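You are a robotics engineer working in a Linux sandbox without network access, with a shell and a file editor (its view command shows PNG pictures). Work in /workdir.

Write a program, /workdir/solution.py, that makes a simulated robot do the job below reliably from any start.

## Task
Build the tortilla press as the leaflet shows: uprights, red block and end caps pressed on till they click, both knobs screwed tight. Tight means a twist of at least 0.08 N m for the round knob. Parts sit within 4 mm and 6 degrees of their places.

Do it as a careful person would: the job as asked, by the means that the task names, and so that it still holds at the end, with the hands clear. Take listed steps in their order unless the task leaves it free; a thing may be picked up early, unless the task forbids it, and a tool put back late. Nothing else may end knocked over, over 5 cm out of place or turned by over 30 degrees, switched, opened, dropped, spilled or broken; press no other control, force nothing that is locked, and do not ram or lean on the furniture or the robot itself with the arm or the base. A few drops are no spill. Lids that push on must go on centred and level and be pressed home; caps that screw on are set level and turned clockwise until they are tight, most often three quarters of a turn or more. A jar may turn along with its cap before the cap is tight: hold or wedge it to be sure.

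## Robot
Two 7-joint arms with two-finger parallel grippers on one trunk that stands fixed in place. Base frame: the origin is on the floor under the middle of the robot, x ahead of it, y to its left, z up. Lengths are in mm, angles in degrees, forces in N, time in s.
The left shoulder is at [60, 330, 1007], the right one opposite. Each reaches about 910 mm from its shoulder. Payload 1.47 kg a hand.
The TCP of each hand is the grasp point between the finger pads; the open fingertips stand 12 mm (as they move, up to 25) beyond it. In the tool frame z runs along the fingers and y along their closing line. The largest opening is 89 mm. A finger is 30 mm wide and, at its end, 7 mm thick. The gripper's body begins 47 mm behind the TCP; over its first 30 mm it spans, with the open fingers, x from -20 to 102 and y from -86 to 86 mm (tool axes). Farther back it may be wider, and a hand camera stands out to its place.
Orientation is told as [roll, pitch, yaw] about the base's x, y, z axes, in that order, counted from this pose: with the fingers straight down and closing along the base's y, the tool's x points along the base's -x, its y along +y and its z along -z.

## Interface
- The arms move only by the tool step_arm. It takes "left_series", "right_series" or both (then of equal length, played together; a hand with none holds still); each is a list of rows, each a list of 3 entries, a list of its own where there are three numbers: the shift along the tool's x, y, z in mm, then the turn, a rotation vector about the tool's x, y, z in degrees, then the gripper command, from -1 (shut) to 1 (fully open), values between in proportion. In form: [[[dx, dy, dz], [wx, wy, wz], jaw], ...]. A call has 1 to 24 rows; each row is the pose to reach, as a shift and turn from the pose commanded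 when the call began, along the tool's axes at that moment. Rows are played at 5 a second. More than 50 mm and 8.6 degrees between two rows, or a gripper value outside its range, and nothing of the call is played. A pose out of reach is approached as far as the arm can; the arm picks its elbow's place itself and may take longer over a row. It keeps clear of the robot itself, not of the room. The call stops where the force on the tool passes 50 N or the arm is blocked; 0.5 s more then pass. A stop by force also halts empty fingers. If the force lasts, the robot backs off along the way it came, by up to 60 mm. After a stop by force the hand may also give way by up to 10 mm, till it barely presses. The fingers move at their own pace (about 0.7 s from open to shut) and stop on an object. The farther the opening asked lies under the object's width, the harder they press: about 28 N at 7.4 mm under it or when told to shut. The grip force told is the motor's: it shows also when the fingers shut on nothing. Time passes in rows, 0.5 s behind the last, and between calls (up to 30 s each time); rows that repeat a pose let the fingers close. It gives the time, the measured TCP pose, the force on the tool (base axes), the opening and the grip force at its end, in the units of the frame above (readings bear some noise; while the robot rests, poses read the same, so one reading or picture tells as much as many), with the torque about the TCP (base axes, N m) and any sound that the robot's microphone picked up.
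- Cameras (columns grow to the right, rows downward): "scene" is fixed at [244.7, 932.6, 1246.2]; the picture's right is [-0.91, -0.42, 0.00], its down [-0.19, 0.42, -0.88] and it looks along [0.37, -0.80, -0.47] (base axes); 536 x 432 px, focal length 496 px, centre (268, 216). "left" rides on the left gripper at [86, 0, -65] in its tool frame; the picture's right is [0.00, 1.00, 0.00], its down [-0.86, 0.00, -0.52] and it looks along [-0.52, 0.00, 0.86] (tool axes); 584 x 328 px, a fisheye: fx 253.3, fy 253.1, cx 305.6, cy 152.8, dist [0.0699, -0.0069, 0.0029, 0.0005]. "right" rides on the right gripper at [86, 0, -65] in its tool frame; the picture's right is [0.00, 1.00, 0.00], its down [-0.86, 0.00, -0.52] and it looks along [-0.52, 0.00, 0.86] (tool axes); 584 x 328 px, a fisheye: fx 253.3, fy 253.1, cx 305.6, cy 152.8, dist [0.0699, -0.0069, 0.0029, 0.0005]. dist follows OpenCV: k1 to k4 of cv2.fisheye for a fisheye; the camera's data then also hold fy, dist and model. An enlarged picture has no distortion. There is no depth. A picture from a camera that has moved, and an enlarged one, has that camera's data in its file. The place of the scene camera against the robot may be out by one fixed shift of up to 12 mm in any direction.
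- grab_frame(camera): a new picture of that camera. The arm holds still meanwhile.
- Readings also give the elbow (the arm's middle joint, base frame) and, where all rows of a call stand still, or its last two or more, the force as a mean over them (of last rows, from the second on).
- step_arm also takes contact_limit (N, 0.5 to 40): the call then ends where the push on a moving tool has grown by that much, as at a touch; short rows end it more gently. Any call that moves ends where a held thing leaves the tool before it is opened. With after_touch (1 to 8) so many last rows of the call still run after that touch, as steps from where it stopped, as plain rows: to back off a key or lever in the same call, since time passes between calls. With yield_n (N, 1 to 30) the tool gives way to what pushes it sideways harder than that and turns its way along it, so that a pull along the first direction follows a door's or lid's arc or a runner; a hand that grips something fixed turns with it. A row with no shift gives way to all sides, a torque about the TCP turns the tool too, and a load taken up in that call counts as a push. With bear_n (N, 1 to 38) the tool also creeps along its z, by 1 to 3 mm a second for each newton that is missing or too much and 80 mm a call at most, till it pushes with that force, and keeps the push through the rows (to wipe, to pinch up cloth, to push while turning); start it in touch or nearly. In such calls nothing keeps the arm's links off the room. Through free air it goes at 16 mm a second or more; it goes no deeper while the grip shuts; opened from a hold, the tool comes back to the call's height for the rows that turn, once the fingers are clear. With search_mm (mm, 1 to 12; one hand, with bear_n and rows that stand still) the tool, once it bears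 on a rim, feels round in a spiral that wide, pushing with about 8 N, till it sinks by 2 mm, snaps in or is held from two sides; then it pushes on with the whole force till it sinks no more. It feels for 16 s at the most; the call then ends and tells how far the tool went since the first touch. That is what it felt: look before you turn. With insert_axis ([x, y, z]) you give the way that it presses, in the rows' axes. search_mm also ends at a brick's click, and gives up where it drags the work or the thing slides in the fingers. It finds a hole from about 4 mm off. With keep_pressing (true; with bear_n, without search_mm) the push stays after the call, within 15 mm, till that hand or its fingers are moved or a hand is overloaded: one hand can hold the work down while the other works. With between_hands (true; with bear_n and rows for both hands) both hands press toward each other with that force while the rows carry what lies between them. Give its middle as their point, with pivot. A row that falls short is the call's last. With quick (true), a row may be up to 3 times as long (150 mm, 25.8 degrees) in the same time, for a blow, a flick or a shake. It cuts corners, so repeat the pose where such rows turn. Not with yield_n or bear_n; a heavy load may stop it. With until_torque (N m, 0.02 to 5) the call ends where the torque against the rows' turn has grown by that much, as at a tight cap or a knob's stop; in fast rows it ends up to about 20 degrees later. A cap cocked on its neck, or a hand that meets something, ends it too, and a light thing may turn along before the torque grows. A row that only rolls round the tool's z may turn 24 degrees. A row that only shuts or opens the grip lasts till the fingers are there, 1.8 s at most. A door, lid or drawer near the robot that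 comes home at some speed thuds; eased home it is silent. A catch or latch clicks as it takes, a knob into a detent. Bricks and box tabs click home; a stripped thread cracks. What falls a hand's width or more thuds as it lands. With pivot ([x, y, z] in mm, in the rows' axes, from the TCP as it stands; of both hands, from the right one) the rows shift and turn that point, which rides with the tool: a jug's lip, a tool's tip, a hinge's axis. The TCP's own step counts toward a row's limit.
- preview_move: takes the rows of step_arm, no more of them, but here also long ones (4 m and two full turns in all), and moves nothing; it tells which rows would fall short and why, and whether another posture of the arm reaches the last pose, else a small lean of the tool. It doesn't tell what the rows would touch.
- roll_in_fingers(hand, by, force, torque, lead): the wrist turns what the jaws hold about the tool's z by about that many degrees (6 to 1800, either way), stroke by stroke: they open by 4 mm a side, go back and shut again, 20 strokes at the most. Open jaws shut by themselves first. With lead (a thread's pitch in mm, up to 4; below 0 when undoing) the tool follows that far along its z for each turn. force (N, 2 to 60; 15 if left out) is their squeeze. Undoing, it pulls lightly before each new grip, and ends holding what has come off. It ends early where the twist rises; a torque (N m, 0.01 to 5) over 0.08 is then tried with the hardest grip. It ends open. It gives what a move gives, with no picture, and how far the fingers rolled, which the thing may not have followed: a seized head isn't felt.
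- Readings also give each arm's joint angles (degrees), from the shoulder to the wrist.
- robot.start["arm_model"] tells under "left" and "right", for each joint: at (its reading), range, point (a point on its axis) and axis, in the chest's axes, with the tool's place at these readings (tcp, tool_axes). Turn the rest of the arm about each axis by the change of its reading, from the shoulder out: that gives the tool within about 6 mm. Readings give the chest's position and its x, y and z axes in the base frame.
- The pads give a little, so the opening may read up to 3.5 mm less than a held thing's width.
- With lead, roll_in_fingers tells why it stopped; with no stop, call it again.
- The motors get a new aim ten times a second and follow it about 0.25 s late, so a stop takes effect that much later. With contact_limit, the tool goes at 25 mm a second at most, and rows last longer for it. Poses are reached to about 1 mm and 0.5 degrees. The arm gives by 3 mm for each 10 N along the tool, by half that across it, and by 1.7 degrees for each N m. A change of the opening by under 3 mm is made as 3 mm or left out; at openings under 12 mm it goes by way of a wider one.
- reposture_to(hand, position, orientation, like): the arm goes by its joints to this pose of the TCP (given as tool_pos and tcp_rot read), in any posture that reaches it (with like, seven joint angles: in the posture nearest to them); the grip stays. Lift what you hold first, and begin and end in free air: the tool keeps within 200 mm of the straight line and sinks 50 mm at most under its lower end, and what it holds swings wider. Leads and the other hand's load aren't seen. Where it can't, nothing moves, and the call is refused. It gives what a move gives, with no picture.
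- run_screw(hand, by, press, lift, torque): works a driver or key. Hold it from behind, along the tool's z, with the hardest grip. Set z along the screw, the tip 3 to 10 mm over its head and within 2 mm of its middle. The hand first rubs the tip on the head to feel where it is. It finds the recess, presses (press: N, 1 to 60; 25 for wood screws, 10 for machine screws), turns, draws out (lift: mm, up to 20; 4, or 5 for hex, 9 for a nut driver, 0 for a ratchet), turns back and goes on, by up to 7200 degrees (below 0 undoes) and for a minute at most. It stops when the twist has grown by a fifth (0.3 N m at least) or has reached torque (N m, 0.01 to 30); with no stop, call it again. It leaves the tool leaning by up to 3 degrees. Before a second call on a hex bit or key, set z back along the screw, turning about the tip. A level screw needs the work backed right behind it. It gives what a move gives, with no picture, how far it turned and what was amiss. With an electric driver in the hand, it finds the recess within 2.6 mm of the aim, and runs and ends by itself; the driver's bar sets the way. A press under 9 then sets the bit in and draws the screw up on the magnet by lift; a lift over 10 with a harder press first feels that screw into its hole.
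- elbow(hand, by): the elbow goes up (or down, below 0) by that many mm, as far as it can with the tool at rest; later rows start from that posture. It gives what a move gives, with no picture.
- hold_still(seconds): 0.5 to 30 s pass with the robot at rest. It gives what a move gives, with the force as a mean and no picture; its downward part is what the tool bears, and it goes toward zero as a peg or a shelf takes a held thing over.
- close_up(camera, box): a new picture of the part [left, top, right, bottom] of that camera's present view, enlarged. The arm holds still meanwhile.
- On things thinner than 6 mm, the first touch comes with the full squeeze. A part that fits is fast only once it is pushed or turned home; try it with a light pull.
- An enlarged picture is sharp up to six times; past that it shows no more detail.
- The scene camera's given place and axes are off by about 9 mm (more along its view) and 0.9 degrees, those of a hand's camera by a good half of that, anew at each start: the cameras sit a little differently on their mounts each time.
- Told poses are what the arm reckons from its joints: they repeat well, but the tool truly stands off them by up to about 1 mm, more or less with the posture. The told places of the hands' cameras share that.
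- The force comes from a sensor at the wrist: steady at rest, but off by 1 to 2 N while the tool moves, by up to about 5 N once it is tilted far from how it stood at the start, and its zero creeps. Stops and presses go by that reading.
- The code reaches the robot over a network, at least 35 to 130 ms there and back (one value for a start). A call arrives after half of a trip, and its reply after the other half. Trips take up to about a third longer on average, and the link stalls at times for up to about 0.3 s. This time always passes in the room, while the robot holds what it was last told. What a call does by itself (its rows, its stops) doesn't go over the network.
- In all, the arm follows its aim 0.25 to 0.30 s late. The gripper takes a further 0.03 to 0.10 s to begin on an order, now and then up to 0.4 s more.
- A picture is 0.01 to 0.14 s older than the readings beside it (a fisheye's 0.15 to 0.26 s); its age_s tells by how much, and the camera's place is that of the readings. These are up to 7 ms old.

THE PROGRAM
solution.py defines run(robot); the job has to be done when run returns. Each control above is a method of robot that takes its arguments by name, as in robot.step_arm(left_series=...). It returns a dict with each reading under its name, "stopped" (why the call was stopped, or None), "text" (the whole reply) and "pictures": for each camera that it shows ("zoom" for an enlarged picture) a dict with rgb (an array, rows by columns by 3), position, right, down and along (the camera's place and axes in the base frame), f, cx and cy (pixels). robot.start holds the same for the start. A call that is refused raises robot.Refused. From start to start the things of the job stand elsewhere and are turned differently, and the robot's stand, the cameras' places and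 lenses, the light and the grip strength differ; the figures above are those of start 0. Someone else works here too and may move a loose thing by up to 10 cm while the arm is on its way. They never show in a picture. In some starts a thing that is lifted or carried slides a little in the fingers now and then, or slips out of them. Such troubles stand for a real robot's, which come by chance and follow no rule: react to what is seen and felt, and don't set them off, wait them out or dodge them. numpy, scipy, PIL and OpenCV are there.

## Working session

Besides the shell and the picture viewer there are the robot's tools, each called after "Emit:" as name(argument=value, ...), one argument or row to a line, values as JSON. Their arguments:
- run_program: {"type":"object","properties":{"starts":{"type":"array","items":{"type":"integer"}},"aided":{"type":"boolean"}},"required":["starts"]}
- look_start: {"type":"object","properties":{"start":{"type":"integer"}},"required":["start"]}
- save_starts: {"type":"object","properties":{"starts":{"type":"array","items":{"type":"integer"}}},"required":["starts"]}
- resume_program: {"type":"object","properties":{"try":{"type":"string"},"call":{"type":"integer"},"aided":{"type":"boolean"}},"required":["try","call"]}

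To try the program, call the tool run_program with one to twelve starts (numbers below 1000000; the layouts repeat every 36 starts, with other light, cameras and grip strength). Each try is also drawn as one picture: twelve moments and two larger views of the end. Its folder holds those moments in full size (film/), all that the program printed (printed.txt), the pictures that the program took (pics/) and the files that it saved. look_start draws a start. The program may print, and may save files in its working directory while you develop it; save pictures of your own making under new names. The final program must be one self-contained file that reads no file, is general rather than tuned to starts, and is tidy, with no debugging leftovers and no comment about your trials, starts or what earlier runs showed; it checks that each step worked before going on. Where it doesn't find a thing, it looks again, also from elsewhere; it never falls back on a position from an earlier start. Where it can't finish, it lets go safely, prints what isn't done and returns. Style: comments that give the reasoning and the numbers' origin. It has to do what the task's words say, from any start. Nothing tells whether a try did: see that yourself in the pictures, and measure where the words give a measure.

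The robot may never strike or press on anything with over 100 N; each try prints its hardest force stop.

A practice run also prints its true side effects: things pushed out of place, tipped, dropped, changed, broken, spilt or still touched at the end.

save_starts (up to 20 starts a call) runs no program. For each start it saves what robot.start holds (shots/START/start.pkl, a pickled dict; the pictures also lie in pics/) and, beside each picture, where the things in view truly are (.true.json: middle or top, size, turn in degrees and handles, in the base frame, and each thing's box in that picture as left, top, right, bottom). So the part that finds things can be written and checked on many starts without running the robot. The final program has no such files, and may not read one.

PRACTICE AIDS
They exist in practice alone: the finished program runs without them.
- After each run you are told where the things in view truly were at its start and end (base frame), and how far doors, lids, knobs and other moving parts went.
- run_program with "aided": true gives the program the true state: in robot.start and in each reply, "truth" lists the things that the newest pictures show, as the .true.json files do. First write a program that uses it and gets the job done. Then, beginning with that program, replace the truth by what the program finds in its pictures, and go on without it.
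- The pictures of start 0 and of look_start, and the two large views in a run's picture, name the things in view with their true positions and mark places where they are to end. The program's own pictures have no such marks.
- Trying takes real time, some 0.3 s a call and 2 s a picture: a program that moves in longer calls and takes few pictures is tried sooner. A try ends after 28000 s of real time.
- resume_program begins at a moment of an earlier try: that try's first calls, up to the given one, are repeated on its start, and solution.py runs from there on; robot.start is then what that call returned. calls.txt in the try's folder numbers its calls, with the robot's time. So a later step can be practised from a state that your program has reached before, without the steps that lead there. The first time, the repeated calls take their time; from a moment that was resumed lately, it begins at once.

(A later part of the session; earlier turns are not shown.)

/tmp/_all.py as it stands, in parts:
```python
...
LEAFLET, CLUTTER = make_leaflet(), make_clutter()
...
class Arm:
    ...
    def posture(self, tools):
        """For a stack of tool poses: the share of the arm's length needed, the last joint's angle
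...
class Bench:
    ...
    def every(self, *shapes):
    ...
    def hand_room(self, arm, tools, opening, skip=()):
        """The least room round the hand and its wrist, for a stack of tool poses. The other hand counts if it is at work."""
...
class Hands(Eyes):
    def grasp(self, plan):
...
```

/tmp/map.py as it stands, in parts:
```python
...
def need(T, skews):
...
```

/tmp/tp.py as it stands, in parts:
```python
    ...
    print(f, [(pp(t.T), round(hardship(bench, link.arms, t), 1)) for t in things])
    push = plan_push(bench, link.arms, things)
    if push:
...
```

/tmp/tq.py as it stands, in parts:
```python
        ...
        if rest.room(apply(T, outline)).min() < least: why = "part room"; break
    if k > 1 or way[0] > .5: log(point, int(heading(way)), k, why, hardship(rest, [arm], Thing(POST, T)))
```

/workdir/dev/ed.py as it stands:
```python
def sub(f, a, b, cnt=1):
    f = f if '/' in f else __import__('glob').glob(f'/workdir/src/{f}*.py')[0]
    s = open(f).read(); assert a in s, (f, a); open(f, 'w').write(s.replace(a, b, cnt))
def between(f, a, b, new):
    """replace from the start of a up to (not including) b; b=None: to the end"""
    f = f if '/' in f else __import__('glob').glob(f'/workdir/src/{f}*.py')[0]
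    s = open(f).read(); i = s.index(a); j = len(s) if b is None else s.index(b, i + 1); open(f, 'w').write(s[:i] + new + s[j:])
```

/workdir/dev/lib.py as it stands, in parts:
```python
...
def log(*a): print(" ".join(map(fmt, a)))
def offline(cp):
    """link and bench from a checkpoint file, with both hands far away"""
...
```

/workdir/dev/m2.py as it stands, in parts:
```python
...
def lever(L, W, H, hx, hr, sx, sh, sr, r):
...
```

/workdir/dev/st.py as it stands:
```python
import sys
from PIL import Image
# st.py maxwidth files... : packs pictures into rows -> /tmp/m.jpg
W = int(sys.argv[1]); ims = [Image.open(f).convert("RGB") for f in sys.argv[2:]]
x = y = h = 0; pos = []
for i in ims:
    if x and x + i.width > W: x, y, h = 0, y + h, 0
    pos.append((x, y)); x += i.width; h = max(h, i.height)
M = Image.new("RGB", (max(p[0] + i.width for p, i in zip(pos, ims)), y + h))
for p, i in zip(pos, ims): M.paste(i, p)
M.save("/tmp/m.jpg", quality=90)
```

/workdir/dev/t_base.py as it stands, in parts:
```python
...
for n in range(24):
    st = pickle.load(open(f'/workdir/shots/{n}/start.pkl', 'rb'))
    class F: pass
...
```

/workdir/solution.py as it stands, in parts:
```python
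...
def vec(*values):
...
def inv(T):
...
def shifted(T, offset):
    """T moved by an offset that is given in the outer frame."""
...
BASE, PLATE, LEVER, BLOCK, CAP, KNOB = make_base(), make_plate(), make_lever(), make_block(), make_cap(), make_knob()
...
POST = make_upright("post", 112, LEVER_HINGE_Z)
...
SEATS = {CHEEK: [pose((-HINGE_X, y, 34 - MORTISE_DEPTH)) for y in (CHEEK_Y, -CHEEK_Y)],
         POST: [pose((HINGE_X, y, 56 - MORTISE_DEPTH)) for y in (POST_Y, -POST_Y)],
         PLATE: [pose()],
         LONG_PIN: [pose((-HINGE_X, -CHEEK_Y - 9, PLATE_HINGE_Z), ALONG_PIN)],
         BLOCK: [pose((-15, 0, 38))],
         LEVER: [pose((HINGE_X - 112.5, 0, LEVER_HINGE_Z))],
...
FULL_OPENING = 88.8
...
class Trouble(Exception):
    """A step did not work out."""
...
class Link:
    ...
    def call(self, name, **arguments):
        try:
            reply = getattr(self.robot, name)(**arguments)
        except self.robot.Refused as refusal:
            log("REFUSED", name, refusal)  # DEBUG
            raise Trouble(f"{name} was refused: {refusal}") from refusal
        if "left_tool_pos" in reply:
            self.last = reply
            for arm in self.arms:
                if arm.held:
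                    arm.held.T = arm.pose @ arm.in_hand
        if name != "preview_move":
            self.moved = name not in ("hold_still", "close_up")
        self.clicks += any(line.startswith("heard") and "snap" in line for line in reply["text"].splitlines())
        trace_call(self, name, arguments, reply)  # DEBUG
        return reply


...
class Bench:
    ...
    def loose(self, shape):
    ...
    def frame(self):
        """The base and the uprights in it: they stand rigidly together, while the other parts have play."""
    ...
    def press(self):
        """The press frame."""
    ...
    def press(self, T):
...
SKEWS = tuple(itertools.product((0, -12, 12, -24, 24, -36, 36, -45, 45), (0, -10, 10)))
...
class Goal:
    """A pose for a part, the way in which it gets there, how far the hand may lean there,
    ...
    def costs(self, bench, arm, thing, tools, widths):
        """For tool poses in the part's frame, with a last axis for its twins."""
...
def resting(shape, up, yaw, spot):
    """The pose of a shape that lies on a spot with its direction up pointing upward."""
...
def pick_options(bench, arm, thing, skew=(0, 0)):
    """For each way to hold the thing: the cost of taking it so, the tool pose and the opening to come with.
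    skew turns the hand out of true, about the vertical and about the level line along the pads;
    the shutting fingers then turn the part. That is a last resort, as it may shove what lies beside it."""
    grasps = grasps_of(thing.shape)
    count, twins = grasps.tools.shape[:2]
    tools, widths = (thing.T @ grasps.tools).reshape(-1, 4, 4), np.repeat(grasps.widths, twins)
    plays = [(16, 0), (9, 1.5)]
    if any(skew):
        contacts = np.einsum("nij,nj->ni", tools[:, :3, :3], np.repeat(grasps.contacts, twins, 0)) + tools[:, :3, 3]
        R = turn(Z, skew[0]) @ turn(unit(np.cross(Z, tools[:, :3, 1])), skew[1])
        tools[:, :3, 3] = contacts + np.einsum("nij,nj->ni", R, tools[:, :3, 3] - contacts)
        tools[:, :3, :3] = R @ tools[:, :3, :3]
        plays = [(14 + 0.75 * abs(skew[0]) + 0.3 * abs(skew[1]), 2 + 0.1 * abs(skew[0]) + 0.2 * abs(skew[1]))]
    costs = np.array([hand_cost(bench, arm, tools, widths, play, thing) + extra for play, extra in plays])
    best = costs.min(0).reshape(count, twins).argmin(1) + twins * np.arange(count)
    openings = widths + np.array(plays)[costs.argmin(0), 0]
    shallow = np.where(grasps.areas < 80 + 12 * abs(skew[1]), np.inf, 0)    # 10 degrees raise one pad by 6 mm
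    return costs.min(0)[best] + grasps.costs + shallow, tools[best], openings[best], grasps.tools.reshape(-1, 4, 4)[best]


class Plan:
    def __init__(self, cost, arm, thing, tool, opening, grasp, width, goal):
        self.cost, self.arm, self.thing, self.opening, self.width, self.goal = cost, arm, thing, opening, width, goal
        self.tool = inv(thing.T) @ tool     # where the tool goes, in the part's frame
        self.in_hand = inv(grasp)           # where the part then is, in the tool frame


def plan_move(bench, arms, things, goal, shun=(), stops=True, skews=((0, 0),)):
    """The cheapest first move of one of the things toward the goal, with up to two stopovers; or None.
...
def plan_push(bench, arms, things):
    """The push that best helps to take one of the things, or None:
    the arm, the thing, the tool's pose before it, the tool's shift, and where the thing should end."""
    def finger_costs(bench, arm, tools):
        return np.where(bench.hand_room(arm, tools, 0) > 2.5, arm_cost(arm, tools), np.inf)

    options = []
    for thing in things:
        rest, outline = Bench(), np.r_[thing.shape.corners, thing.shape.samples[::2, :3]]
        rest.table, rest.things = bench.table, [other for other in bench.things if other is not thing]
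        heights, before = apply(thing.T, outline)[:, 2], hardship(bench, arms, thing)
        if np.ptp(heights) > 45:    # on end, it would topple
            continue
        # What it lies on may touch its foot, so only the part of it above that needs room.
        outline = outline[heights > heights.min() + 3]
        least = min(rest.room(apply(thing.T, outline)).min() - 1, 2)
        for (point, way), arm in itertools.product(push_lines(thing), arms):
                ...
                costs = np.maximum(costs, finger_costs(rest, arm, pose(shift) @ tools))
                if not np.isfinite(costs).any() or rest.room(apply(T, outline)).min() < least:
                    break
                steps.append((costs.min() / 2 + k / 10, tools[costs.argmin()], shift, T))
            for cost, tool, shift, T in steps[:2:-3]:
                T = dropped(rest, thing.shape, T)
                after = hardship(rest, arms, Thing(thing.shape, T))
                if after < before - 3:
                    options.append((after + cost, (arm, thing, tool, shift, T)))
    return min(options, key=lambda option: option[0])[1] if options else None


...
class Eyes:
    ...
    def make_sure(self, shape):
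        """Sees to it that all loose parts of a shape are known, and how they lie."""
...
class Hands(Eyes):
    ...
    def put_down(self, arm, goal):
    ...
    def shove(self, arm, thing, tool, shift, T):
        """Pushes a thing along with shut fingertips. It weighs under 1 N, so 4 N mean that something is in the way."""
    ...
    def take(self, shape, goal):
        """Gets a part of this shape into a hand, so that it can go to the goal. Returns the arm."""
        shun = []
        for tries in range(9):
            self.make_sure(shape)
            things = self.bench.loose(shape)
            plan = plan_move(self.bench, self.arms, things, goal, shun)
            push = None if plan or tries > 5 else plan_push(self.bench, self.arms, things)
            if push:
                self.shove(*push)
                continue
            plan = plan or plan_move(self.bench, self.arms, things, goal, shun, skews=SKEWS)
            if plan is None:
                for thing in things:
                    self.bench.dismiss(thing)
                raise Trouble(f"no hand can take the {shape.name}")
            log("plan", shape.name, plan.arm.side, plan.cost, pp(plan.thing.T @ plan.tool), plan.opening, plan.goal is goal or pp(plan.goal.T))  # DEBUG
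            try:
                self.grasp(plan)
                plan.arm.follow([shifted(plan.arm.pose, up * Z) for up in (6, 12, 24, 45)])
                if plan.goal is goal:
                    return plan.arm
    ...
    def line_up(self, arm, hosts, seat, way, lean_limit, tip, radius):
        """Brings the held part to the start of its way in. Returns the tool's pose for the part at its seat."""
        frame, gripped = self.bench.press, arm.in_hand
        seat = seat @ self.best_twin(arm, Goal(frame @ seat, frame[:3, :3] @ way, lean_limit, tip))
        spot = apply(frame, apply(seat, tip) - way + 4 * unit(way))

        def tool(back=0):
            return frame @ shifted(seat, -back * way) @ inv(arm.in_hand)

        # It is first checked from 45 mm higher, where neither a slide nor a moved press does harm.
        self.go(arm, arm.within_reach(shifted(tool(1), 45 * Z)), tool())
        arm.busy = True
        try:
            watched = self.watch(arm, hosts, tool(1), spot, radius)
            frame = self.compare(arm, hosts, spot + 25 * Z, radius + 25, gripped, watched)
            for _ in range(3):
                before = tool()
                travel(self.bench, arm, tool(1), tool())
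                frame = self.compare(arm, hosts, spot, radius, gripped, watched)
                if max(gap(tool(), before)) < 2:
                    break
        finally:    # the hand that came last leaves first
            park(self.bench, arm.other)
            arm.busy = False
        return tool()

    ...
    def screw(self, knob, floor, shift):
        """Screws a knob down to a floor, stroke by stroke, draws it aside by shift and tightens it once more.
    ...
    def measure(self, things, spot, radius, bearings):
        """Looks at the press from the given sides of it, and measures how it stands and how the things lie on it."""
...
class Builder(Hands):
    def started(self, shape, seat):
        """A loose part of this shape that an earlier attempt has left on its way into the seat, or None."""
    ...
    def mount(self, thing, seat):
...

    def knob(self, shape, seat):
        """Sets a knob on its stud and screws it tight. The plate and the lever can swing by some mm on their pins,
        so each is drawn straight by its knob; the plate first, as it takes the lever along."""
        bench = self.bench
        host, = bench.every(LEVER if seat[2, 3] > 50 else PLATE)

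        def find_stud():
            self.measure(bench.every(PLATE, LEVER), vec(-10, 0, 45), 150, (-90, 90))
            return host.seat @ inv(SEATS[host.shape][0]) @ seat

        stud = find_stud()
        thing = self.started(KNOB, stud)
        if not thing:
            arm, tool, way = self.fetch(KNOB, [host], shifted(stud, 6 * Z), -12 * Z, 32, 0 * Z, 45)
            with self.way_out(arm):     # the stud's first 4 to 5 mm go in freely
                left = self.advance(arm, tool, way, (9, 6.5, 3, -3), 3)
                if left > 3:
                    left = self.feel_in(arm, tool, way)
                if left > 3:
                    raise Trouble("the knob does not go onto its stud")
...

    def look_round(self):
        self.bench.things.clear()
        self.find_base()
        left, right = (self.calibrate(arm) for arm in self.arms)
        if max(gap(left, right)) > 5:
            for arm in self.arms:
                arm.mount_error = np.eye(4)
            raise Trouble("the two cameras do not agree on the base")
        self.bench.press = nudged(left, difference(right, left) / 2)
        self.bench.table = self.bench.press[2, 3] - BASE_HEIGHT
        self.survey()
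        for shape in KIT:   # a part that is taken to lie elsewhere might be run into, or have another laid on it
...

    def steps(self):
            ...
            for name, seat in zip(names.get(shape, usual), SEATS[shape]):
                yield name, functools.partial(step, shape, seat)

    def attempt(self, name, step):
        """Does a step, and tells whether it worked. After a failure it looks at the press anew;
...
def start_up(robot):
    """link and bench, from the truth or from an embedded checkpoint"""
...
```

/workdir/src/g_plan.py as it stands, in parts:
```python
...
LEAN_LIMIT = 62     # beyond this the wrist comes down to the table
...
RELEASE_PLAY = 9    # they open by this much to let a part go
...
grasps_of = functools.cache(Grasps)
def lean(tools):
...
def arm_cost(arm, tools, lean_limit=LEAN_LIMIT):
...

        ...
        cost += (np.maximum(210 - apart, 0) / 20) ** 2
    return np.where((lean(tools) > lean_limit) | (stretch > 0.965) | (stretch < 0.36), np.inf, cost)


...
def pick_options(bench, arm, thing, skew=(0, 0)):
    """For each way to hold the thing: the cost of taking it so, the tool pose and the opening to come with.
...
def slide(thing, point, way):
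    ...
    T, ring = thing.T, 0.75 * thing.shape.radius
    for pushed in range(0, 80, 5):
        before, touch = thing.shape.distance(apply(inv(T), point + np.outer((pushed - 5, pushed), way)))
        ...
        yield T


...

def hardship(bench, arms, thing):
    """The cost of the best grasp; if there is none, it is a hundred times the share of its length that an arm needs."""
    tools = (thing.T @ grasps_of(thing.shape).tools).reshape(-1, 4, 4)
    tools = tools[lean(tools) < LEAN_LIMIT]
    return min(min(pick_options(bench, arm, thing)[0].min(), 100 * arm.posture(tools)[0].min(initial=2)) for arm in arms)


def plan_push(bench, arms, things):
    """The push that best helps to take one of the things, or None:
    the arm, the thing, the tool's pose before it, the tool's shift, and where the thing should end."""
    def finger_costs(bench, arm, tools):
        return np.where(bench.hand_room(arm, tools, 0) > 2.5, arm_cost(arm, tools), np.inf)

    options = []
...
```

```bash
cd /workdir; cat > /tmp/e4.py <<'EOF'
exec(open('/workdir/dev/ed.py').read())
sub('g', "(stretch > 0.965)", "(stretch > 0.99)")
between('g', '''def hardship(''', '''def plan_push(''', '''def hardship(bench, arms, thing):
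    """The cost of the best grasp. If there is none, a hundred times the share of its length that an arm would need."""
    cost, grasps = min(min(pick_options(bench, arm, thing)[0].min() for arm in arms), 130), grasps_of(thing.shape)
    arm = min(arms, key=lambda arm: np.linalg.norm(arm.shoulder - thing.middle))
    for width in np.unique(grasps.widths) if cost > 99 else ():
        tools = (thing.T @ grasps.tools[grasps.widths == width]).reshape(-1, 4, 4)
        tools = tools[lean(tools) < LEAN_LIMIT]
        stretch = np.maximum(arm.posture(tools)[0], 0.99)
        cost = 100 * stretch[bench.hand_room(arm, tools, width + RELEASE_PLAY, [thing]) > 1.5].min(initial=cost / 100)
    return cost


''')
sub('g', "for pushed in range(0, 80, 5):", "for pushed in range(0, 90, 5):")
EOF
python3 /tmp/e4.py; python3 /tmp/tp.py | sed 's/np.float64//g'
```

```text
(9, 'first_cheek') [('[558.5 350 759.3][90.3 -0.4 178.5]', (130.0))]
    left [558.5 350 759.3][90.3 -0.4 178.5] -> [557.3 305 759.3][90.3 -0.4 178.5] tool [559.9 405 779.4][180 0 -83.8] [-1.3 -50 0] 0.65 1.18 27.99
(9, 'second_cheek') [('[847.4 -274 750.1][89.9 2.1 11.7]', (110.2)), ('[834.6 -393.4 755.4][89.5 -17.7 171.4]', (120.8))]
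    right [834.6 -393.4 755.4][89.5 -17.7 171.4] -> [849.8 -392.1 750.1][90 0 -170.1] tool [786.4 -431.8 782.8][180 -45 -8] [34.6 -5.2 0] 0.85 106.70 19.44
(9, 'first_post') [('[847.4 -274 750.1][89.9 2.1 11.7]', (110.2))]
    right [847.4 -274 750.1][89.9 2.1 11.7] -> [840 -233.2 750.1][89.9 2.1 30.3] tool [845.4 -343.7 779.2][180 -45 0.2] [9.9 54.1 0] 0.89 101.92 21.03
(0, 'first_post') [('[861.7 -268.8 749.1][89.9 -2.9 -164.8]', (112.0))]
    right [861.7 -268.8 749.1][89.9 -2.9 -164.8] -> [892.6 -227.7 750.3][90 0 -112.9] tool [829.4 -324.5 773.6][135 0 90.9] [75.7 57.4 0] 0.97 4.48 37.68
(18, 'second_cheek') [('[859.1 -290.1 748.9][89.4 -2.6 -156.2]', (105.4)), ('[837.3 -363.1 753.8][89.7 -18.6 -161.8]', (114.9))]
    right [859.1 -290.1 748.9][89.4 -2.6 -156.2] -> [845 -255.1 749.6][90 0 -139.8] tool [871.5 -359.3 777.3][180 -45 -0.6] [-1.6 50 0] 0.91 6.24 36.36
(23, 'first_post') [('[880.7 -376.1 755.8][93.5 11.5 19.2]', (113.3))]
    right [880.7 -376.1 755.8][93.5 11.5 19.2] -> [908.6 -332.7 755.8][93.5 11.5 71.1] tool [855.6 -424.1 783.9][-180 -58 -6.6] [71.5 62.6 0] 0.98 4.62 38.37
(4, 'first_post') [('[766.8 -267 756.2][90.3 24.8 -2.5]', (113.1))]
    right [766.8 -267 756.2][90.3 24.8 -2.5] -> [794.9 -258.4 749.6][90 0 -7.6] tool [731.2 -265.5 794][180 -25 -24.7] [33 11.7 0] 0.85 99.15 26.12
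```

```bash
cd /workdir; sed -i 's/hardship(rest, \[arm\], Thing(POST, T)))/hardship(rest, [arm], Thing(POST, dropped(rest, POST, T))), pp(T))/; s/if k > 1 or way\[0\] > .5:/if k > 3 and way[0] > -.5:/' /tmp/tq.py; python3 /tmp/tq.py 9 second_cheek 0 | awk '$NF!~/xx/' | grep -v " 1[1-3][0-9]\.[0-9]* \[";  python3 /tmp/tq.py 9 second_cheek 1 | grep -v " 1[1-3][0-9]\.[0-9]* \["; python3 - <<'EOF'
exec(open('/workdir/dev/lib.py').read())
link, bench = offline(glob.glob(f'/workdir/runs/031_start9/cp_*the_second_cheek.json')[0])
log([t.T[:2,3] for t in bench.every(CLUTTER) if t.T[1,3]<0])
EOF
sed -n '/^def find_clutter/,/^def base_in/p' src/h_find.py
```

```text
least 1.98 [847.4 -274 750.1][89.9 2.1 11.7] ([647.1 -338.6 751][0.2 -0.1 -2.2] [865 -11.9 742.6][-0.1 27 -2.4])
least -0.17 [834.6 -393.4 755.4][89.5 -17.7 171.4] ([647.1 -338.6 751][0.2 -0.1 -2.2] [865 -11.9 742.6][-0.1 27 -2.4])
[836.6 -337.1 758] -98 13 part room 107.57 [831.3 -462.4 755.4][89.5 -17.7 178.8]
[810.8 -435.3 760.5] -30 4 cone 106.92 [843.9 -400.9 755.4][89.5 -17.7 -172.8]
([929.3 -580.7] [899.3 -550.7] [929.3 -550.7] [869.3 -520.7] [899.3 -520.7] [929.3 -520.7] [869.3 -490.7] [899.3 -490.7] [929.3 -490.7] [899.3 -460.7] [929.3 -460.7])
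def find_clutter(bench, chart):
    """Marks the gloves and cloths that lie about, by their strong colours."""
    maps = chart.layer(bench.table + 40)
    gaudy = cv2.blur(np.maximum(*(maps[DIRECTIONS + COLOURS.index(name)] for name in ("gaudy", "red"))), (12, 12))
    spots = np.array([(*(chart.low + CELL * 12 * vec(i, j)), bench.table) for j, i in np.argwhere(gaudy[::12, ::12] > 110)]).reshape(-1, 3)
    bench.things += [Thing(CLUTTER, pose(spot)) for spot in spots[bench.room(spots + 10 * Z, table=False) > 35]]


def base_in(view):
```

```bash
cd /workdir; sed -i 's/if k > 3 and way\[0\] > -.5:/if abs(way[0]) > .7:/' /tmp/tq.py; python3 /tmp/tq.py 9 second_cheek 0 | cut -c1-75;  python3 /tmp/tq.py 9 second_cheek 1 | cut -c1-75; python3 dev/st.py 1200 runs/031_start9/ov_*survey_b.jpg; python3 -c "
from PIL import Image; i=Image.open('/tmp/m.jpg'); print(i.size); i.crop((i.width//2,0,i.width,i.height)).save('/tmp/m.jpg')"
```

```text
least 1.98 [847.4 -274 750.1][89.9 2.1 11.7] ([647.1 -338.6 751][0.2 -0.1 -
[829.8 -277.6 750.7] 11 0 part room 111.39 [852.3 -273 750.1][89.9 2.1 11.7
[829.8 -277.6 750.7] -10 1 part room 111.86 [857.1 -275.3 750.1][89.9 2.1 1
[829.8 -277.6 750.7] 33 0 part room 111.43 [851.6 -271.5 750.1][89.9 2.1 10
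[820.7 -233.6 750.7] 11 0 reach 111.41 [850.2 -274.4 750.1][89.9 2.1 8.7]
[820.7 -233.6 750.7] -10 0 reach 111.34 [850.7 -276 750.1][89.9 2.1 9.4]
[820.7 -233.6 750.7] 33 0 reach 111.36 [849.3 -272.7 750.1][89.9 2.1 8.5]
[838.9 -321.7 750.8] 11 12 cone 126.00 [877.5 -266 750.1][89.9 2.1 52.3]
[838.9 -321.7 750.8] -10 1 part room 107.97 [851.9 -275 750.1][89.9 2.1 18.
[838.9 -321.7 750.8] 33 6 part room 115.85 [861.4 -253.9 750.1][89.9 2.1 29
[865 -270.3 749.4] -168 0 part room 109.45 [842.5 -275 750.1][89.9 2.1 11.7
[865 -270.3 749.4] 169 0 part room 109.27 [842.5 -273.3 750.1][89.9 2.1 12.
[865 -270.3 749.4] -146 0 part room 109.73 [843.2 -276.5 750.1][89.9 2.1 10
[855.9 -226.3 749.3] -168 0 reach 108.97 [845 -275.4 750.1][89.9 2.1 14.6]
[855.9 -226.3 749.3] 169 0 reach 109.09 [845.1 -273.6 750.1][89.9 2.1 14.9]
[855.9 -226.3 749.3] -146 0 reach 109.14 [845.1 -277.1 750.1][89.9 2.1 14]
[874.1 -314.4 749.5] -168 4 part room 106.82 [834.4 -273.1 750.1][89.9 2.1 
[874.1 -314.4 749.5] 169 4 part room 108.64 [832 -264.5 750.1][89.9 2.1 -0.
[874.1 -314.4 749.5] -146 2 part room 109.01 [841.9 -278.2 750.1][89.9 2.1 
least -0.17 [834.6 -393.4 755.4][89.5 -17.7 171.4] ([647.1 -338.6 751][0.2 
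[851.6 -396 749.9] 171 1 part room 118.90 [824.8 -391.9 755.4][89.5 -17.7 1
[851.6 -396 749.9] 149 2 part room 118.61 [821.6 -386.5 755.4][89.5 -17.7 1
[851.6 -396 749.9] -166 1 part room 118.87 [825 -395.3 755.4][89.5 -17.7 16
[844.7 -440.5 749.5] 171 0 reach 119.90 [832.2 -392.2 755.4][89.5 -17.7 168
[844.7 -440.5 749.5] 149 0 reach 119.81 [832.3 -390.5 755.4][89.5 -17.7 169
[844.7 -440.5 749.5] -166 0 reach 119.95 [832.4 -394 755.4][89.5 -17.7 168.
[858.5 -351.5 750.3] 171 3 part room 115.51 [824.2 -394.8 755.4][89.5 -17.7
[858.5 -351.5 750.3] 149 3 part room 115.90 [827.1 -387.7 755.4][89.5 -17.7
[858.5 -351.5 750.3] -166 4 part room 114.52 [819.9 -403.6 755.4][89.5 -17.
[817.7 -390.9 760.9] -8 6 part room 126.30 [869.2 -398.7 755.4][89.5 -17.7 
[817.7 -390.9 760.9] -30 6 part room 125.12 [865 -409.4 755.4][89.5 -17.7 1
[817.7 -390.9 760.9] 13 3 part room 110.31 [853.9 -389.8 755.4][89.5 -17.7 
[810.8 -435.3 760.5] -8 6 part room 114.91 [852.1 -392.3 755.4][89.5 -17.7 
[810.8 -435.3 760.5] -30 4 cone 106.92 [843.9 -400.9 755.4][89.5 -17.7 -172
[810.8 -435.3 760.5] 13 2 part room 121.42 [843.8 -387.2 755.4][89.5 -17.7 
[824.6 -346.4 761.3] -8 11 cone 115.88 [862.8 -399.6 755.4][89.5 -17.7 133.
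[824.6 -346.4 761.3] -30 16 part room 130.00 [868 -428.9 755.4][89.5 -17.7 
[824.6 -346.4 761.3] 13 3 part room 120.48 [843.5 -390.2 755.4][89.5 -17.7 
(1752, 438)
```

View /tmp/m.jpg

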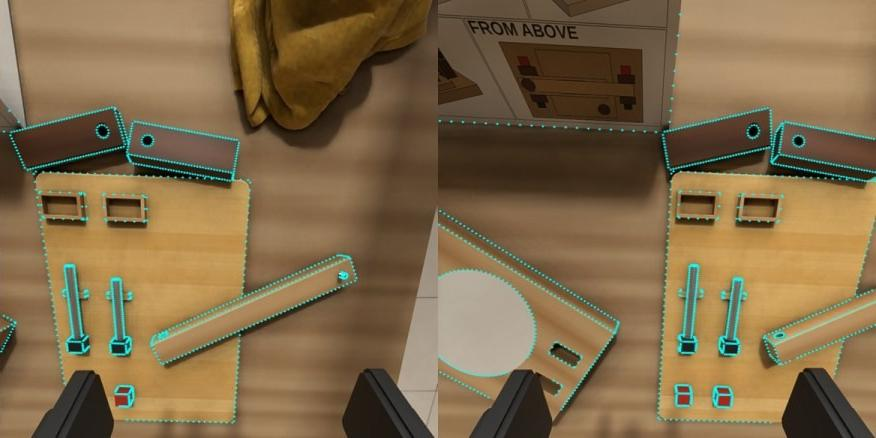

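```bash
cd /workdir; dev/lg 031 15 135 110 | grep -v "advance\|press\|unwind" | awk '/rolled/{n++; if (n%6!=0 && $0!~/twist/) next} {print}' | tail -52
```

```text
 nudge [0.2 -0.6 0.1 0.1 -0.1 -0.1] [-1.2 -0.7 -1]
 nudge [0.2 -0.1 0.1 0.1 -0.1 -0.1] [-0.8 -1.9 -1]
 rolled 30 the twist at the wrist rose to the torque asked for [1.1 0.2 -0.7]
 measure plate 0.70 [0.2 -0.6 1.6][-0.1 -0.2 -0.6] 0.71
 measure lever 0.76 [1.2 0.2 0.1][-2.5 -0.1 -0.2] 0.71
 stud off [-0.4 -1 1.8]
== checkpoint 1282 the plates knob t = 2282.70 MB 371 cpu 296 06:39
 measure plate 0.70 [0.2 -0.7 1.5][-0.1 -0.2 -0.5] 0.70
 measure lever 0.76 [1.2 0.1 0][-2.6 -0.1 -0.2] 0.70
plan knob left 22.28 [833.8 347.3 778.9][179.4 -45.8 16] 34.00 [557.9 299.6 765.4][90 0 60]
 flat 0.92 0.92 [-0.2 0 0.3 0 -0.5 1.2]
 pick fit 0.92 [-0.3 -1.2 0.2 0.2 0.9 -3.5]
 grip 17.60 18 [0.4 0.9 0.2 -0.1 0.3 0]
 put down [0 0.1 -0.4 0 -0.2 -0.4] [1 0.2 0.4]
inspect knob 2 0.90 [561.7 301.7 768.1][-166.5 -81.6 -44.6] (5.13 8.46)
plan knob left 10.74 [584.8 287.1 783][-178 8.2 -30.9] 46.00 [579.4 278.3 759.8][73 0 -150]
 pick fit 0.91 [-0.3 -1 0.7 1.7 -1 -0.4]
 grip 29.60 30 [0 0.5 0.2 0.1 0.1 -0.1]
 put down [0.3 -0.6 0.8 0.1 -0.5 0.1] [1.2 0.3 -0.2]
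inspect knob 2 0.86 [577.3 276.2 759.7][70.1 -28.4 -132.9] (2.94 58.34)
plan knob left 3.28 [559.3 299.8 785.1][-179.8 -42.6 -52.8] 46.00 True
travel: short (0.60 0.52) [-82.1 56.7 78.1 113.6 154.2 -35.1 125.1]
 pick fit 0.83 [0 -0.4 -0.5 -1.8 1.4 0.8]
 grip 29.60 30 [0.5 -0.4 -0.1 -0.1 0 -0.2]
== checkpoint 1364 taken knob t = 2448.00 MB 371 cpu 335 06:42
 watch 1.62 [467.7 33.3 974.1][-180 30 -120] [0.4 1.6 0.6 1.1 1.2 2.9]
 slid 0.92 0.93 [-0.1 0.9 0.3 0.1 0.4 0]
 compare [-0.8 0.1 0.1 -0.1 0 0.1] 0.89 host [0.1 0.5 -0.2 0.1 -0.6 0] 0.80 cam ([-0.1 -0.1 -1.6 0.1 0 -0.1])
 slid 0.92 0.93 [0.4 1.9 -0.5 0.6 0.2 -0.2]
 compare [-0.9 0.2 0.4 -0.1 0.1 0.1] 0.89 host [0.6 1.1 -0.2 0 -0.7 0.2] 0.81 cam ([0.2 0 -3.1 0.1 0 0])
== checkpoint 1392 knob set t = 2481.30 MB 371 cpu 341 06:43
 stroke left 57 (57 0)
 knob 0.88 [1.3 -1.9 1.7 0 0 0]
 rolled 672.00 None [1.4 -0.2 -0.2]
 rolled 1680.00 None [0.8 -0.2 -0.1]
 rolled 2142.00 the twist at the wrist rose to the torque asked for [0.8 0.2 -0.4]
 nudge [0.5 -0.1 0.1 0.1 -0.1 0] [1.7 1.2 -0.5]
 nudge [-0.2 -0.1 0 0 -0.1 0] [1.2 0 -1]
 rolled 2157.00 the twist at the wrist rose to the torque asked for [1.4 -0.2 -0.5]
 measure plate 0.66 [-0.4 -6.6 1.2][-0.3 -0.3 -3.5] 0.70
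 measure lever 0.81 [1 2.5 -0.2][-2.3 -0.1 -0.9] 0.70
 stud off [1 4.8 -0.4]
 stroke left 57 (57 0)
 knob 0.89 [0.1 -1.1 -4.4 -0.1 0 0]
 rolled 15 the twist at the wrist rose to the torque asked for [0.8 0.4 0]
 nudge [-0.1 -0.4 0 0.1 -0.1 0.2] [1.4 2 -0.3]
 nudge [0 -0.3 0 0 0 0.2] [1.4 1.2 0]
 rolled 30 the twist at the wrist rose to the torque asked for [1.1 0.4 -0.7]
 measure plate 0.69 [-0.4 -6.8 1][-0.4 -0.3 -3.5] 0.70
 measure lever 0.82 [1.4 0.7 -0.2][-2.2 -0.1 0.1] 0.70
 stud off [1.4 1.1 -0.4]
== checkpoint 1476 the levers knob t = 2761.80 MB 371 cpu 344 06:48
```

```bash
cd /workdir; cat > /tmp/e5.py <<'EOF'
exec(open('/workdir/dev/ed.py').read())
between('k', '''    def knob(self, shape, seat):''', '''        thing = self.started(KNOB, stud)''', '''    def find_studs(self):
        """Measures the plate and the lever. Returns the knobs' seats on them, in the press frame."""
        hosts = self.bench.every(PLATE) + self.bench.every(LEVER)
        self.measure(hosts, vec(-10, 0, 45), 150, (-90, 90))
        return [host.seat @ inv(SEATS[host.shape][0]) @ seat for host, seat in zip(hosts, SEATS[KNOB])]

    def tighten(self, knob, stud, seat):
        """Screws a knob tight, and by it draws its stud sideways to the seat."""
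        aside = (seat - stud)[1, 3]
        self.screw(knob, (self.bench.press @ stud)[2, 3], aside * self.bench.press[:3, 1])
        self.mount(knob, shifted(stud, aside * Y))

    def knob(self, shape, seat):
        """Sets a knob on its stud and screws it tight."""
        upper = int(seat[2, 3] > 50)
        host, = self.bench.every(LEVER if upper else PLATE)
        stud = self.find_studs()[upper]
''')
between('k', '''        for _ in range(3):
            self.screw(thing''', '''    def look_round(self):''', '''        self.tighten(thing, stud, seat)

    def square(self):
        """The plate and the lever can swing by some mm on their pins, and each may take the other along.
        So both are measured again, and drawn straight by their knobs."""
        knobs = sorted(self.bench.every(KNOB), key=lambda knob: knob.seat[2, 3])
        for tries in range(6):
            crooked = []
            for knob, stud, seat in zip(knobs, self.find_studs(), SEATS[KNOB]):
                self.mount(knob, stud)
                log("  stud off", (stud - seat)[:3, 3])  # DEBUG
                if abs((stud - seat)[1, 3]) > 1.6 + 0.25 * tries:   # the task allows 4 mm
                    crooked.append((knob, stud, seat))
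            if not crooked:
                return
            self.tighten(*crooked[0])
        raise Trouble("they keep swinging aside")

''')
sub('k', '''                yield name, functools.partial(step, shape, seat)
''', '''                yield name, functools.partial(step, shape, seat)
        yield "setting plate and lever straight", self.square
''')
between('i', '''        for tries in range(9):
            self.make_sure(shape)''', '''            if plan is None:
                for thing in things''', '''        for tries in range(12):
            self.make_sure(shape)
            things = self.bench.loose(shape)
            plan = plan_move(self.bench, self.arms, things, goal, shun)
            # Where a push does not bring a part into reach, or nearly, a skewed grip has the first try.
            outlook, push = (np.inf, None) if plan or tries > 8 else plan_push(self.bench, self.arms, things)
            if plan is None and outlook > 103:
                plan = plan_move(self.bench, self.arms, things, goal, shun, skews=SKEWS)
            if plan is None and push:
                self.shove(*push)
                continue
''')
sub('g', '''    """The push that best helps to take one of the things, or None:
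    the arm, the thing, the tool's pose before it, the tool's shift, and where the thing should end."""''',
'''    """The push that best helps to take one of the things. Returns the hardship after it, and None or the push:
    the arm, the thing, the tool's pose before it, the tool's shift, and where the thing should end."""''')
sub('g', "options.append((after + cost, (arm, thing, tool, shift, T)))", "options.append((after + cost, after, (arm, thing, tool, shift, T)))")
sub('g', '''    options = []
    for thing in things:
        rest, outline''', '''    options = [(np.inf, np.inf, None)]
    for thing in things:
        rest, outline''')
sub('g', "    return min(options, key=lambda option: option[0])[1] if options else None", "    return min(options, key=lambda option: option[0])[1:]")
between('g', '''    shallow = np.where''', '''

class Plan:''', '''    # A tilt of 10 degrees raises one pad by 6 mm, and turned fingers would push the end of a part away.
    unsafe = grasps.areas < 80 + 12 * abs(skew[1])
    if skew[0]:
        off_middle = np.linalg.norm(contacts[best] - thing.middle, axis=1)
        unsafe |= off_middle > thing.shape.radius - 14 - 18 * np.tan(np.radians(abs(skew[0])))
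    cost = np.where(unsafe, np.inf, costs.min(0)[best] + grasps.costs)
    return cost, tools[best], openings[best], grasps.tools.reshape(-1, 4, 4)[best]
''')
EOF
python3 /tmp/e5.py; sed -i 's/    push = plan_push(bench, link.arms, things)/    _, push = plan_push(bench, link.arms, things)/' /tmp/tp.py
cat > /tmp/mk12.py <<'EOF'
import json, glob, pickle
D = {}
for n in (0, 4, 9, 18, 23):
    st = pickle.load(open(f'/workdir/shots/{n}/start.pkl', 'rb'))
    D[tuple(st['left_tool_pos'])] = json.load(open(glob.glob(f'/workdir/runs/031_start{n}/cp_*finding_the_kit.json')[0]))
open('/workdir/dev/x12.py', 'w').write(f'''CPS = {D!r}
def run(robot):
    global RESUME
    key = min(CPS, key=lambda k: np.linalg.norm(vec(*k) - robot.start["left_tool_pos"]))
    RESUME = (CPS[key], dict(lens={{k: robot.start["pictures"]["left"][k] for k in ("f", "fy", "cx", "cy", "dist")}}, arm_model=robot.start["arm_model"]))
    link, bench = start_up(robot); b = Builder(link, bench); b.centre = bench.press[:3, 3]
    for a in link.arms: a.asked_opening = FULL_OPENING
    for thing in bench.loose(POST): thing.sure = False
    def one(k):
        spot = vec(bench.press[0, 3], bench.press[1, 3] + 60 * k - 30, bench.press[2, 3])
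        goal = Goal(resting(POST, Y, 90, spot))
        arm = b.take(POST, goal); b.put_down(arm, goal)
        thing = min(bench.loose(POST), key=lambda t: np.linalg.norm(t.middle - spot)); thing.seat = inv(bench.press) @ thing.T
    try:
        for k in (0, 1): b.attempt("post", functools.partial(one, k))
    except Enough: pass
''')
EOF
python3 /tmp/mk12.py; python3 dev/build.py dev/x12.py; python3 -m pyflakes solution.py 2>/dev/null | head
```

```text
2872 lines
```

Emit:
run_program(
  starts=[0,4,9,18,23],
)

```text
start 0: the program ran to its end; ended at 376 s after 167 calls; force stops 0; side effects: none; picture: runs/034_start0/film.png
truly, at the start (base frame, mm): press base middle [651.0, 66.0, 757.0], turned 76.0 degrees; press plate middle [660.0, 489.0, 769.0], turned 59.0 degrees; press lever middle [626.0, -433.0, 767.0], turned 66.0 degrees; long pin middle [649.0, -197.0, 760.0], turned -90.0 degrees; short pin middle [642.0, -251.0, 760.0], turned -90.0 degrees; short cheek middle [465.0, 414.0, 757.0], turned 128.0 degrees; short cheek middle [596.0, 330.0, 759.0], turned -174.0 degrees; tall post middle [861.0, -269.0, 749.0], turned -165.0 degrees; tall post middle [758.0, -142.0, 749.0], turned 84.0 degrees; pressure block middle [730.0, 298.0, 769.0], turned 0.0 degrees; red end cap middle [524.0, -197.0, 760.0], turned -90.0 degrees; red end cap middle [524.0, -251.0, 760.0], turned -90.0 degrees; round knob middle [510.0, 528.0, 756.0], turned -82.0 degrees; round knob middle [516.0, 311.0, 766.0], turned 75.0 degrees; press plate board middle [640.0, 385.0, 750.0], turned -90.0 degrees
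truly, at the end (base frame, mm): press base middle [651.0, 66.0, 757.0], turned 76.0 degrees; press plate middle [660.0, 489.0, 769.0], turned 59.0 degrees; press lever middle [626.0, -433.0, 767.0], turned 66.0 degrees; long pin middle [649.0, -197.0, 760.0], turned -90.0 degrees; short pin middle [642.0, -251.0, 760.0], turned -90.0 degrees; short cheek middle [465.0, 414.0, 757.0], turned 128.0 degrees; short cheek middle [596.0, 330.0, 759.0], turned -174.0 degrees; tall post middle [651.0, 97.0, 783.0], turned 90.0 degrees; tall post middle [652.0, 36.0, 783.0], turned 90.0 degrees; pressure block middle [730.0, 298.0, 769.0], turned 0.0 degrees; red end cap middle [524.0, -197.0, 760.0], turned -90.0 degrees; red end cap middle [524.0, -251.0, 760.0], turned -90.0 degrees; round knob middle [510.0, 528.0, 756.0], turned -82.0 degrees; round knob middle [516.0, 311.0, 766.0], turned 75.0 degrees; cork rest middle [730.0, 298.0, 758.0], turned -90.0 degrees; press plate board middle [640.0, 385.0, 750.0], turned -90.0 degrees

start 4: the program ran to its end; ended at 397 s after 172 calls; force stops 0; side effects: none; picture: runs/034_start4/film.png
truly, at the start (base frame, mm): press base middle [572.0, 37.0, 757.0], turned 105.0 degrees; press plate middle [640.0, 480.0, 769.0], turned -6.0 degrees; press lever middle [500.0, -437.0, 763.0], turned -18.0 degrees; long pin middle [605.0, -196.0, 760.0], turned -93.0 degrees; short pin middle [595.0, -249.0, 760.0], turned -93.0 degrees; short cheek middle [430.0, 414.0, 759.0], turned -5.0 degrees; short cheek middle [493.0, 330.0, 759.0], turned 157.0 degrees; tall post middle [766.0, -267.0, 756.0], turned -2.0 degrees; tall post middle [769.0, -129.0, 755.0], turned -23.0 degrees; pressure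 block middle [417.0, 309.0, 756.0], turned -155.0 degrees; red end cap middle [480.0, -189.0, 760.0], turned -93.0 degrees; red end cap middle [477.0, -243.0, 760.0], turned -93.0 degrees; round knob middle [455.0, 502.0, 766.0], turned -40.0 degrees; round knob middle [827.0, 291.0, 753.0], turned -153.0 degrees; press lever board middle [591.0, -283.0, 750.0], turned -93.0 degrees; press plate board middle [590.0, 385.0, 750.0], turned -90.0 degrees
truly, at the end (base frame, mm): press base middle [572.0, 37.0, 757.0], turned 105.0 degrees; press plate middle [640.0, 480.0, 769.0], turned -6.0 degrees; press lever middle [500.0, -437.0, 763.0], turned -18.0 degrees; long pin middle [605.0, -196.0, 760.0], turned -93.0 degrees; short pin middle [595.0, -249.0, 760.0], turned -93.0 degrees; short cheek middle [430.0, 414.0, 759.0], turned -5.0 degrees; short cheek middle [493.0, 330.0, 759.0], turned 157.0 degrees; tall post middle [573.0, 67.0, 783.0], turned 90.0 degrees; tall post middle [574.0, 7.0, 783.0], turned 90.0 degrees; pressure block middle [417.0, 309.0, 756.0], turned -155.0 degrees; red end cap middle [480.0, -189.0, 760.0], turned -93.0 degrees; red end cap middle [477.0, -243.0, 760.0], turned -93.0 degrees; round knob middle [455.0, 502.0, 766.0], turned -40.0 degrees; round knob middle [827.0, 291.0, 753.0], turned -153.0 degrees; cork rest middle [680.0, 298.0, 758.0], turned -90.0 degrees; press plate board middle [590.0, 385.0, 750.0], turned -90.0 degrees

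start 9: the program ran to its end; ended at 507 s after 219 calls; force stops 0; side effects: none; picture: runs/034_start9/film.png
truly, at the start (base frame, mm): press base middle [642.0, 4.0, 757.0], turned -125.0 degrees; press plate middle [682.0, 365.0, 769.0], turned 0.0 degrees; press lever middle [658.0, -470.0, 768.0], turned 113.0 degrees; long pin middle [659.0, -252.0, 760.0], turned -92.0 degrees; short pin middle [650.0, -305.0, 760.0], turned -92.0 degrees; short cheek middle [469.0, 461.0, 756.0], turned 124.0 degrees; short cheek middle [559.0, 349.0, 759.0], turned 179.0 degrees; tall post middle [847.0, -273.0, 749.0], turned 12.0 degrees; tall post middle [834.0, -393.0, 754.0], turned 171.0 degrees; pressure block middle [615.0, 480.0, 756.0], turned -28.0 degrees; red end cap middle [534.0, -247.0, 760.0], turned -92.0 degrees; red end cap middle [532.0, -301.0, 760.0], turned -92.0 degrees; round knob middle [800.0, 255.0, 766.0], turned 170.0 degrees; round knob middle [604.0, 247.0, 766.0], turned -162.0 degrees; press plate board middle [640.0, 335.0, 750.0], turned -90.0 degrees; cork rest middle [730.0, 248.0, 758.0], turned -90.0 degrees
truly, at the end (base frame, mm): press base middle [642.0, 4.0, 757.0], turned -125.0 degrees; press plate middle [682.0, 365.0, 769.0], turned 0.0 degrees; press lever middle [657.0, -471.0, 768.0], turned 114.0 degrees; long pin middle [657.0, -252.0, 760.0], turned -92.0 degrees; short pin middle [648.0, -306.0, 760.0], turned -92.0 degrees; short cheek middle [469.0, 461.0, 756.0], turned 124.0 degrees; short cheek middle [559.0, 349.0, 759.0], turned 179.0 degrees; tall post middle [642.0, -25.0, 783.0], turned 90.0 degrees; tall post middle [643.0, 34.0, 783.0], turned 90.0 degrees; pressure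 block middle [615.0, 480.0, 756.0], turned -28.0 degrees; red end cap middle [532.0, -248.0, 760.0], turned -92.0 degrees; red end cap middle [530.0, -302.0, 760.0], turned -92.0 degrees; round knob middle [800.0, 255.0, 766.0], turned 170.0 degrees; round knob middle [604.0, 247.0, 766.0], turned -162.0 degrees; cork rest middle [730.0, 248.0, 758.0], turned -90.0 degrees; press plate board middle [640.0, 335.0, 750.0], turned -90.0 degrees

start 18: the program ran to its end; ended at 563 s after 239 calls; force stops 0; side effects: none; picture: runs/034_start18/film.png
truly, at the start (base frame, mm): press base middle [625.0, -6.0, 757.0], turned -92.0 degrees; press plate middle [681.0, 417.0, 769.0], turned -66.0 degrees; press lever middle [593.0, -431.0, 768.0], turned -12.0 degrees; long pin middle [641.0, -245.0, 760.0], turned -85.0 degrees; short pin middle [639.0, -299.0, 760.0], turned -85.0 degrees; short cheek middle [555.0, 380.0, 759.0], turned 165.0 degrees; short cheek middle [476.0, 405.0, 759.0], turned 176.0 degrees; tall post middle [837.0, -363.0, 754.0], turned -162.0 degrees; tall post middle [859.0, -290.0, 749.0], turned -156.0 degrees; pressure block middle [799.0, 243.0, 766.0], turned -97.0 degrees; red end cap middle [517.0, -256.0, 760.0], turned -85.0 degrees; red end cap middle [521.0, -310.0, 760.0], turned -85.0 degrees; round knob middle [514.0, 297.0, 766.0], turned -88.0 degrees; round knob middle [638.0, 245.0, 766.0], turned 46.0 degrees; press lever board middle [640.0, -333.0, 750.0], turned -85.0 degrees; press plate board middle [640.0, 335.0, 750.0], turned -90.0 degrees
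truly, at the end (base frame, mm): press base middle [625.0, -6.0, 757.0], turned -92.0 degrees; press plate middle [681.0, 417.0, 769.0], turned -66.0 degrees; press lever middle [593.0, -431.0, 768.0], turned -12.0 degrees; long pin middle [641.0, -245.0, 760.0], turned -85.0 degrees; short pin middle [639.0, -299.0, 760.0], turned -85.0 degrees; short cheek middle [555.0, 380.0, 759.0], turned 165.0 degrees; short cheek middle [476.0, 405.0, 759.0], turned 176.0 degrees; tall post middle [626.0, -37.0, 783.0], turned 90.0 degrees; tall post middle [624.0, 25.0, 783.0], turned 90.0 degrees; pressure block middle [799.0, 243.0, 766.0], turned -97.0 degrees; red end cap middle [516.0, -256.0, 760.0], turned -85.0 degrees; red end cap middle [521.0, -310.0, 760.0], turned -85.0 degrees; round knob middle [514.0, 297.0, 766.0], turned -88.0 degrees; round knob middle [638.0, 245.0, 766.0], turned 46.0 degrees; cork rest middle [730.0, 248.0, 758.0], turned -90.0 degrees; press plate board middle [640.0, 335.0, 750.0], turned -90.0 degrees

start 23: the program ran to its end; ended at 246 s after 112 calls; force stops 0; side effects: none; picture: runs/034_start23/film.png
truly, at the start (base frame, mm): press base middle [710.0, -12.0, 757.0], turned -175.0 degrees; press plate middle [808.0, 383.0, 769.0], turned -17.0 degrees; press lever middle [739.0, -473.0, 768.0], turned 176.0 degrees; long pin middle [700.0, -299.0, 760.0], turned -88.0 degrees; short pin middle [695.0, -353.0, 760.0], turned -88.0 degrees; short cheek middle [561.0, 420.0, 756.0], turned -124.0 degrees; short cheek middle [617.0, 331.0, 759.0], turned 133.0 degrees; tall post middle [726.0, -252.0, 755.0], turned -91.0 degrees; tall post middle [880.0, -376.0, 755.0], turned 19.0 degrees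; pressure block middle [546.0, 325.0, 766.0], turned 2.0 degrees; red end cap middle [575.0, -304.0, 760.0], turned -88.0 degrees; red end cap middle [577.0, -358.0, 760.0], turned -88.0 degrees; round knob middle [567.0, 241.0, 766.0], turned 136.0 degrees; round knob middle [719.0, 207.0, 766.0], turned 69.0 degrees; press plate board middle [690.0, 285.0, 750.0], turned -90.0 degrees
truly, at the end (base frame, mm): press base middle [710.0, -12.0, 757.0], turned -175.0 degrees; press plate middle [808.0, 383.0, 769.0], turned -17.0 degrees; press lever middle [739.0, -473.0, 768.0], turned 176.0 degrees; long pin middle [700.0, -299.0, 760.0], turned -88.0 degrees; short pin middle [695.0, -353.0, 760.0], turned -88.0 degrees; short cheek middle [561.0, 420.0, 756.0], turned -124.0 degrees; short cheek middle [617.0, 331.0, 759.0], turned 133.0 degrees; tall post middle [710.0, -42.0, 783.0], turned 90.0 degrees; tall post middle [710.0, 16.0, 783.0], turned 89.0 degrees; pressure block middle [546.0, 325.0, 766.0], turned 2.0 degrees; red end cap middle [575.0, -304.0, 760.0], turned -88.0 degrees; red end cap middle [577.0, -358.0, 760.0], turned -88.0 degrees; round knob middle [567.0, 241.0, 766.0], turned 136.0 degrees; round knob middle [719.0, 207.0, 766.0], turned 69.0 degrees; cork rest middle [780.0, 198.0, 758.0], turned -90.0 degrees; press plate board middle [690.0, 285.0, 750.0], turned -90.0 degrees
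```

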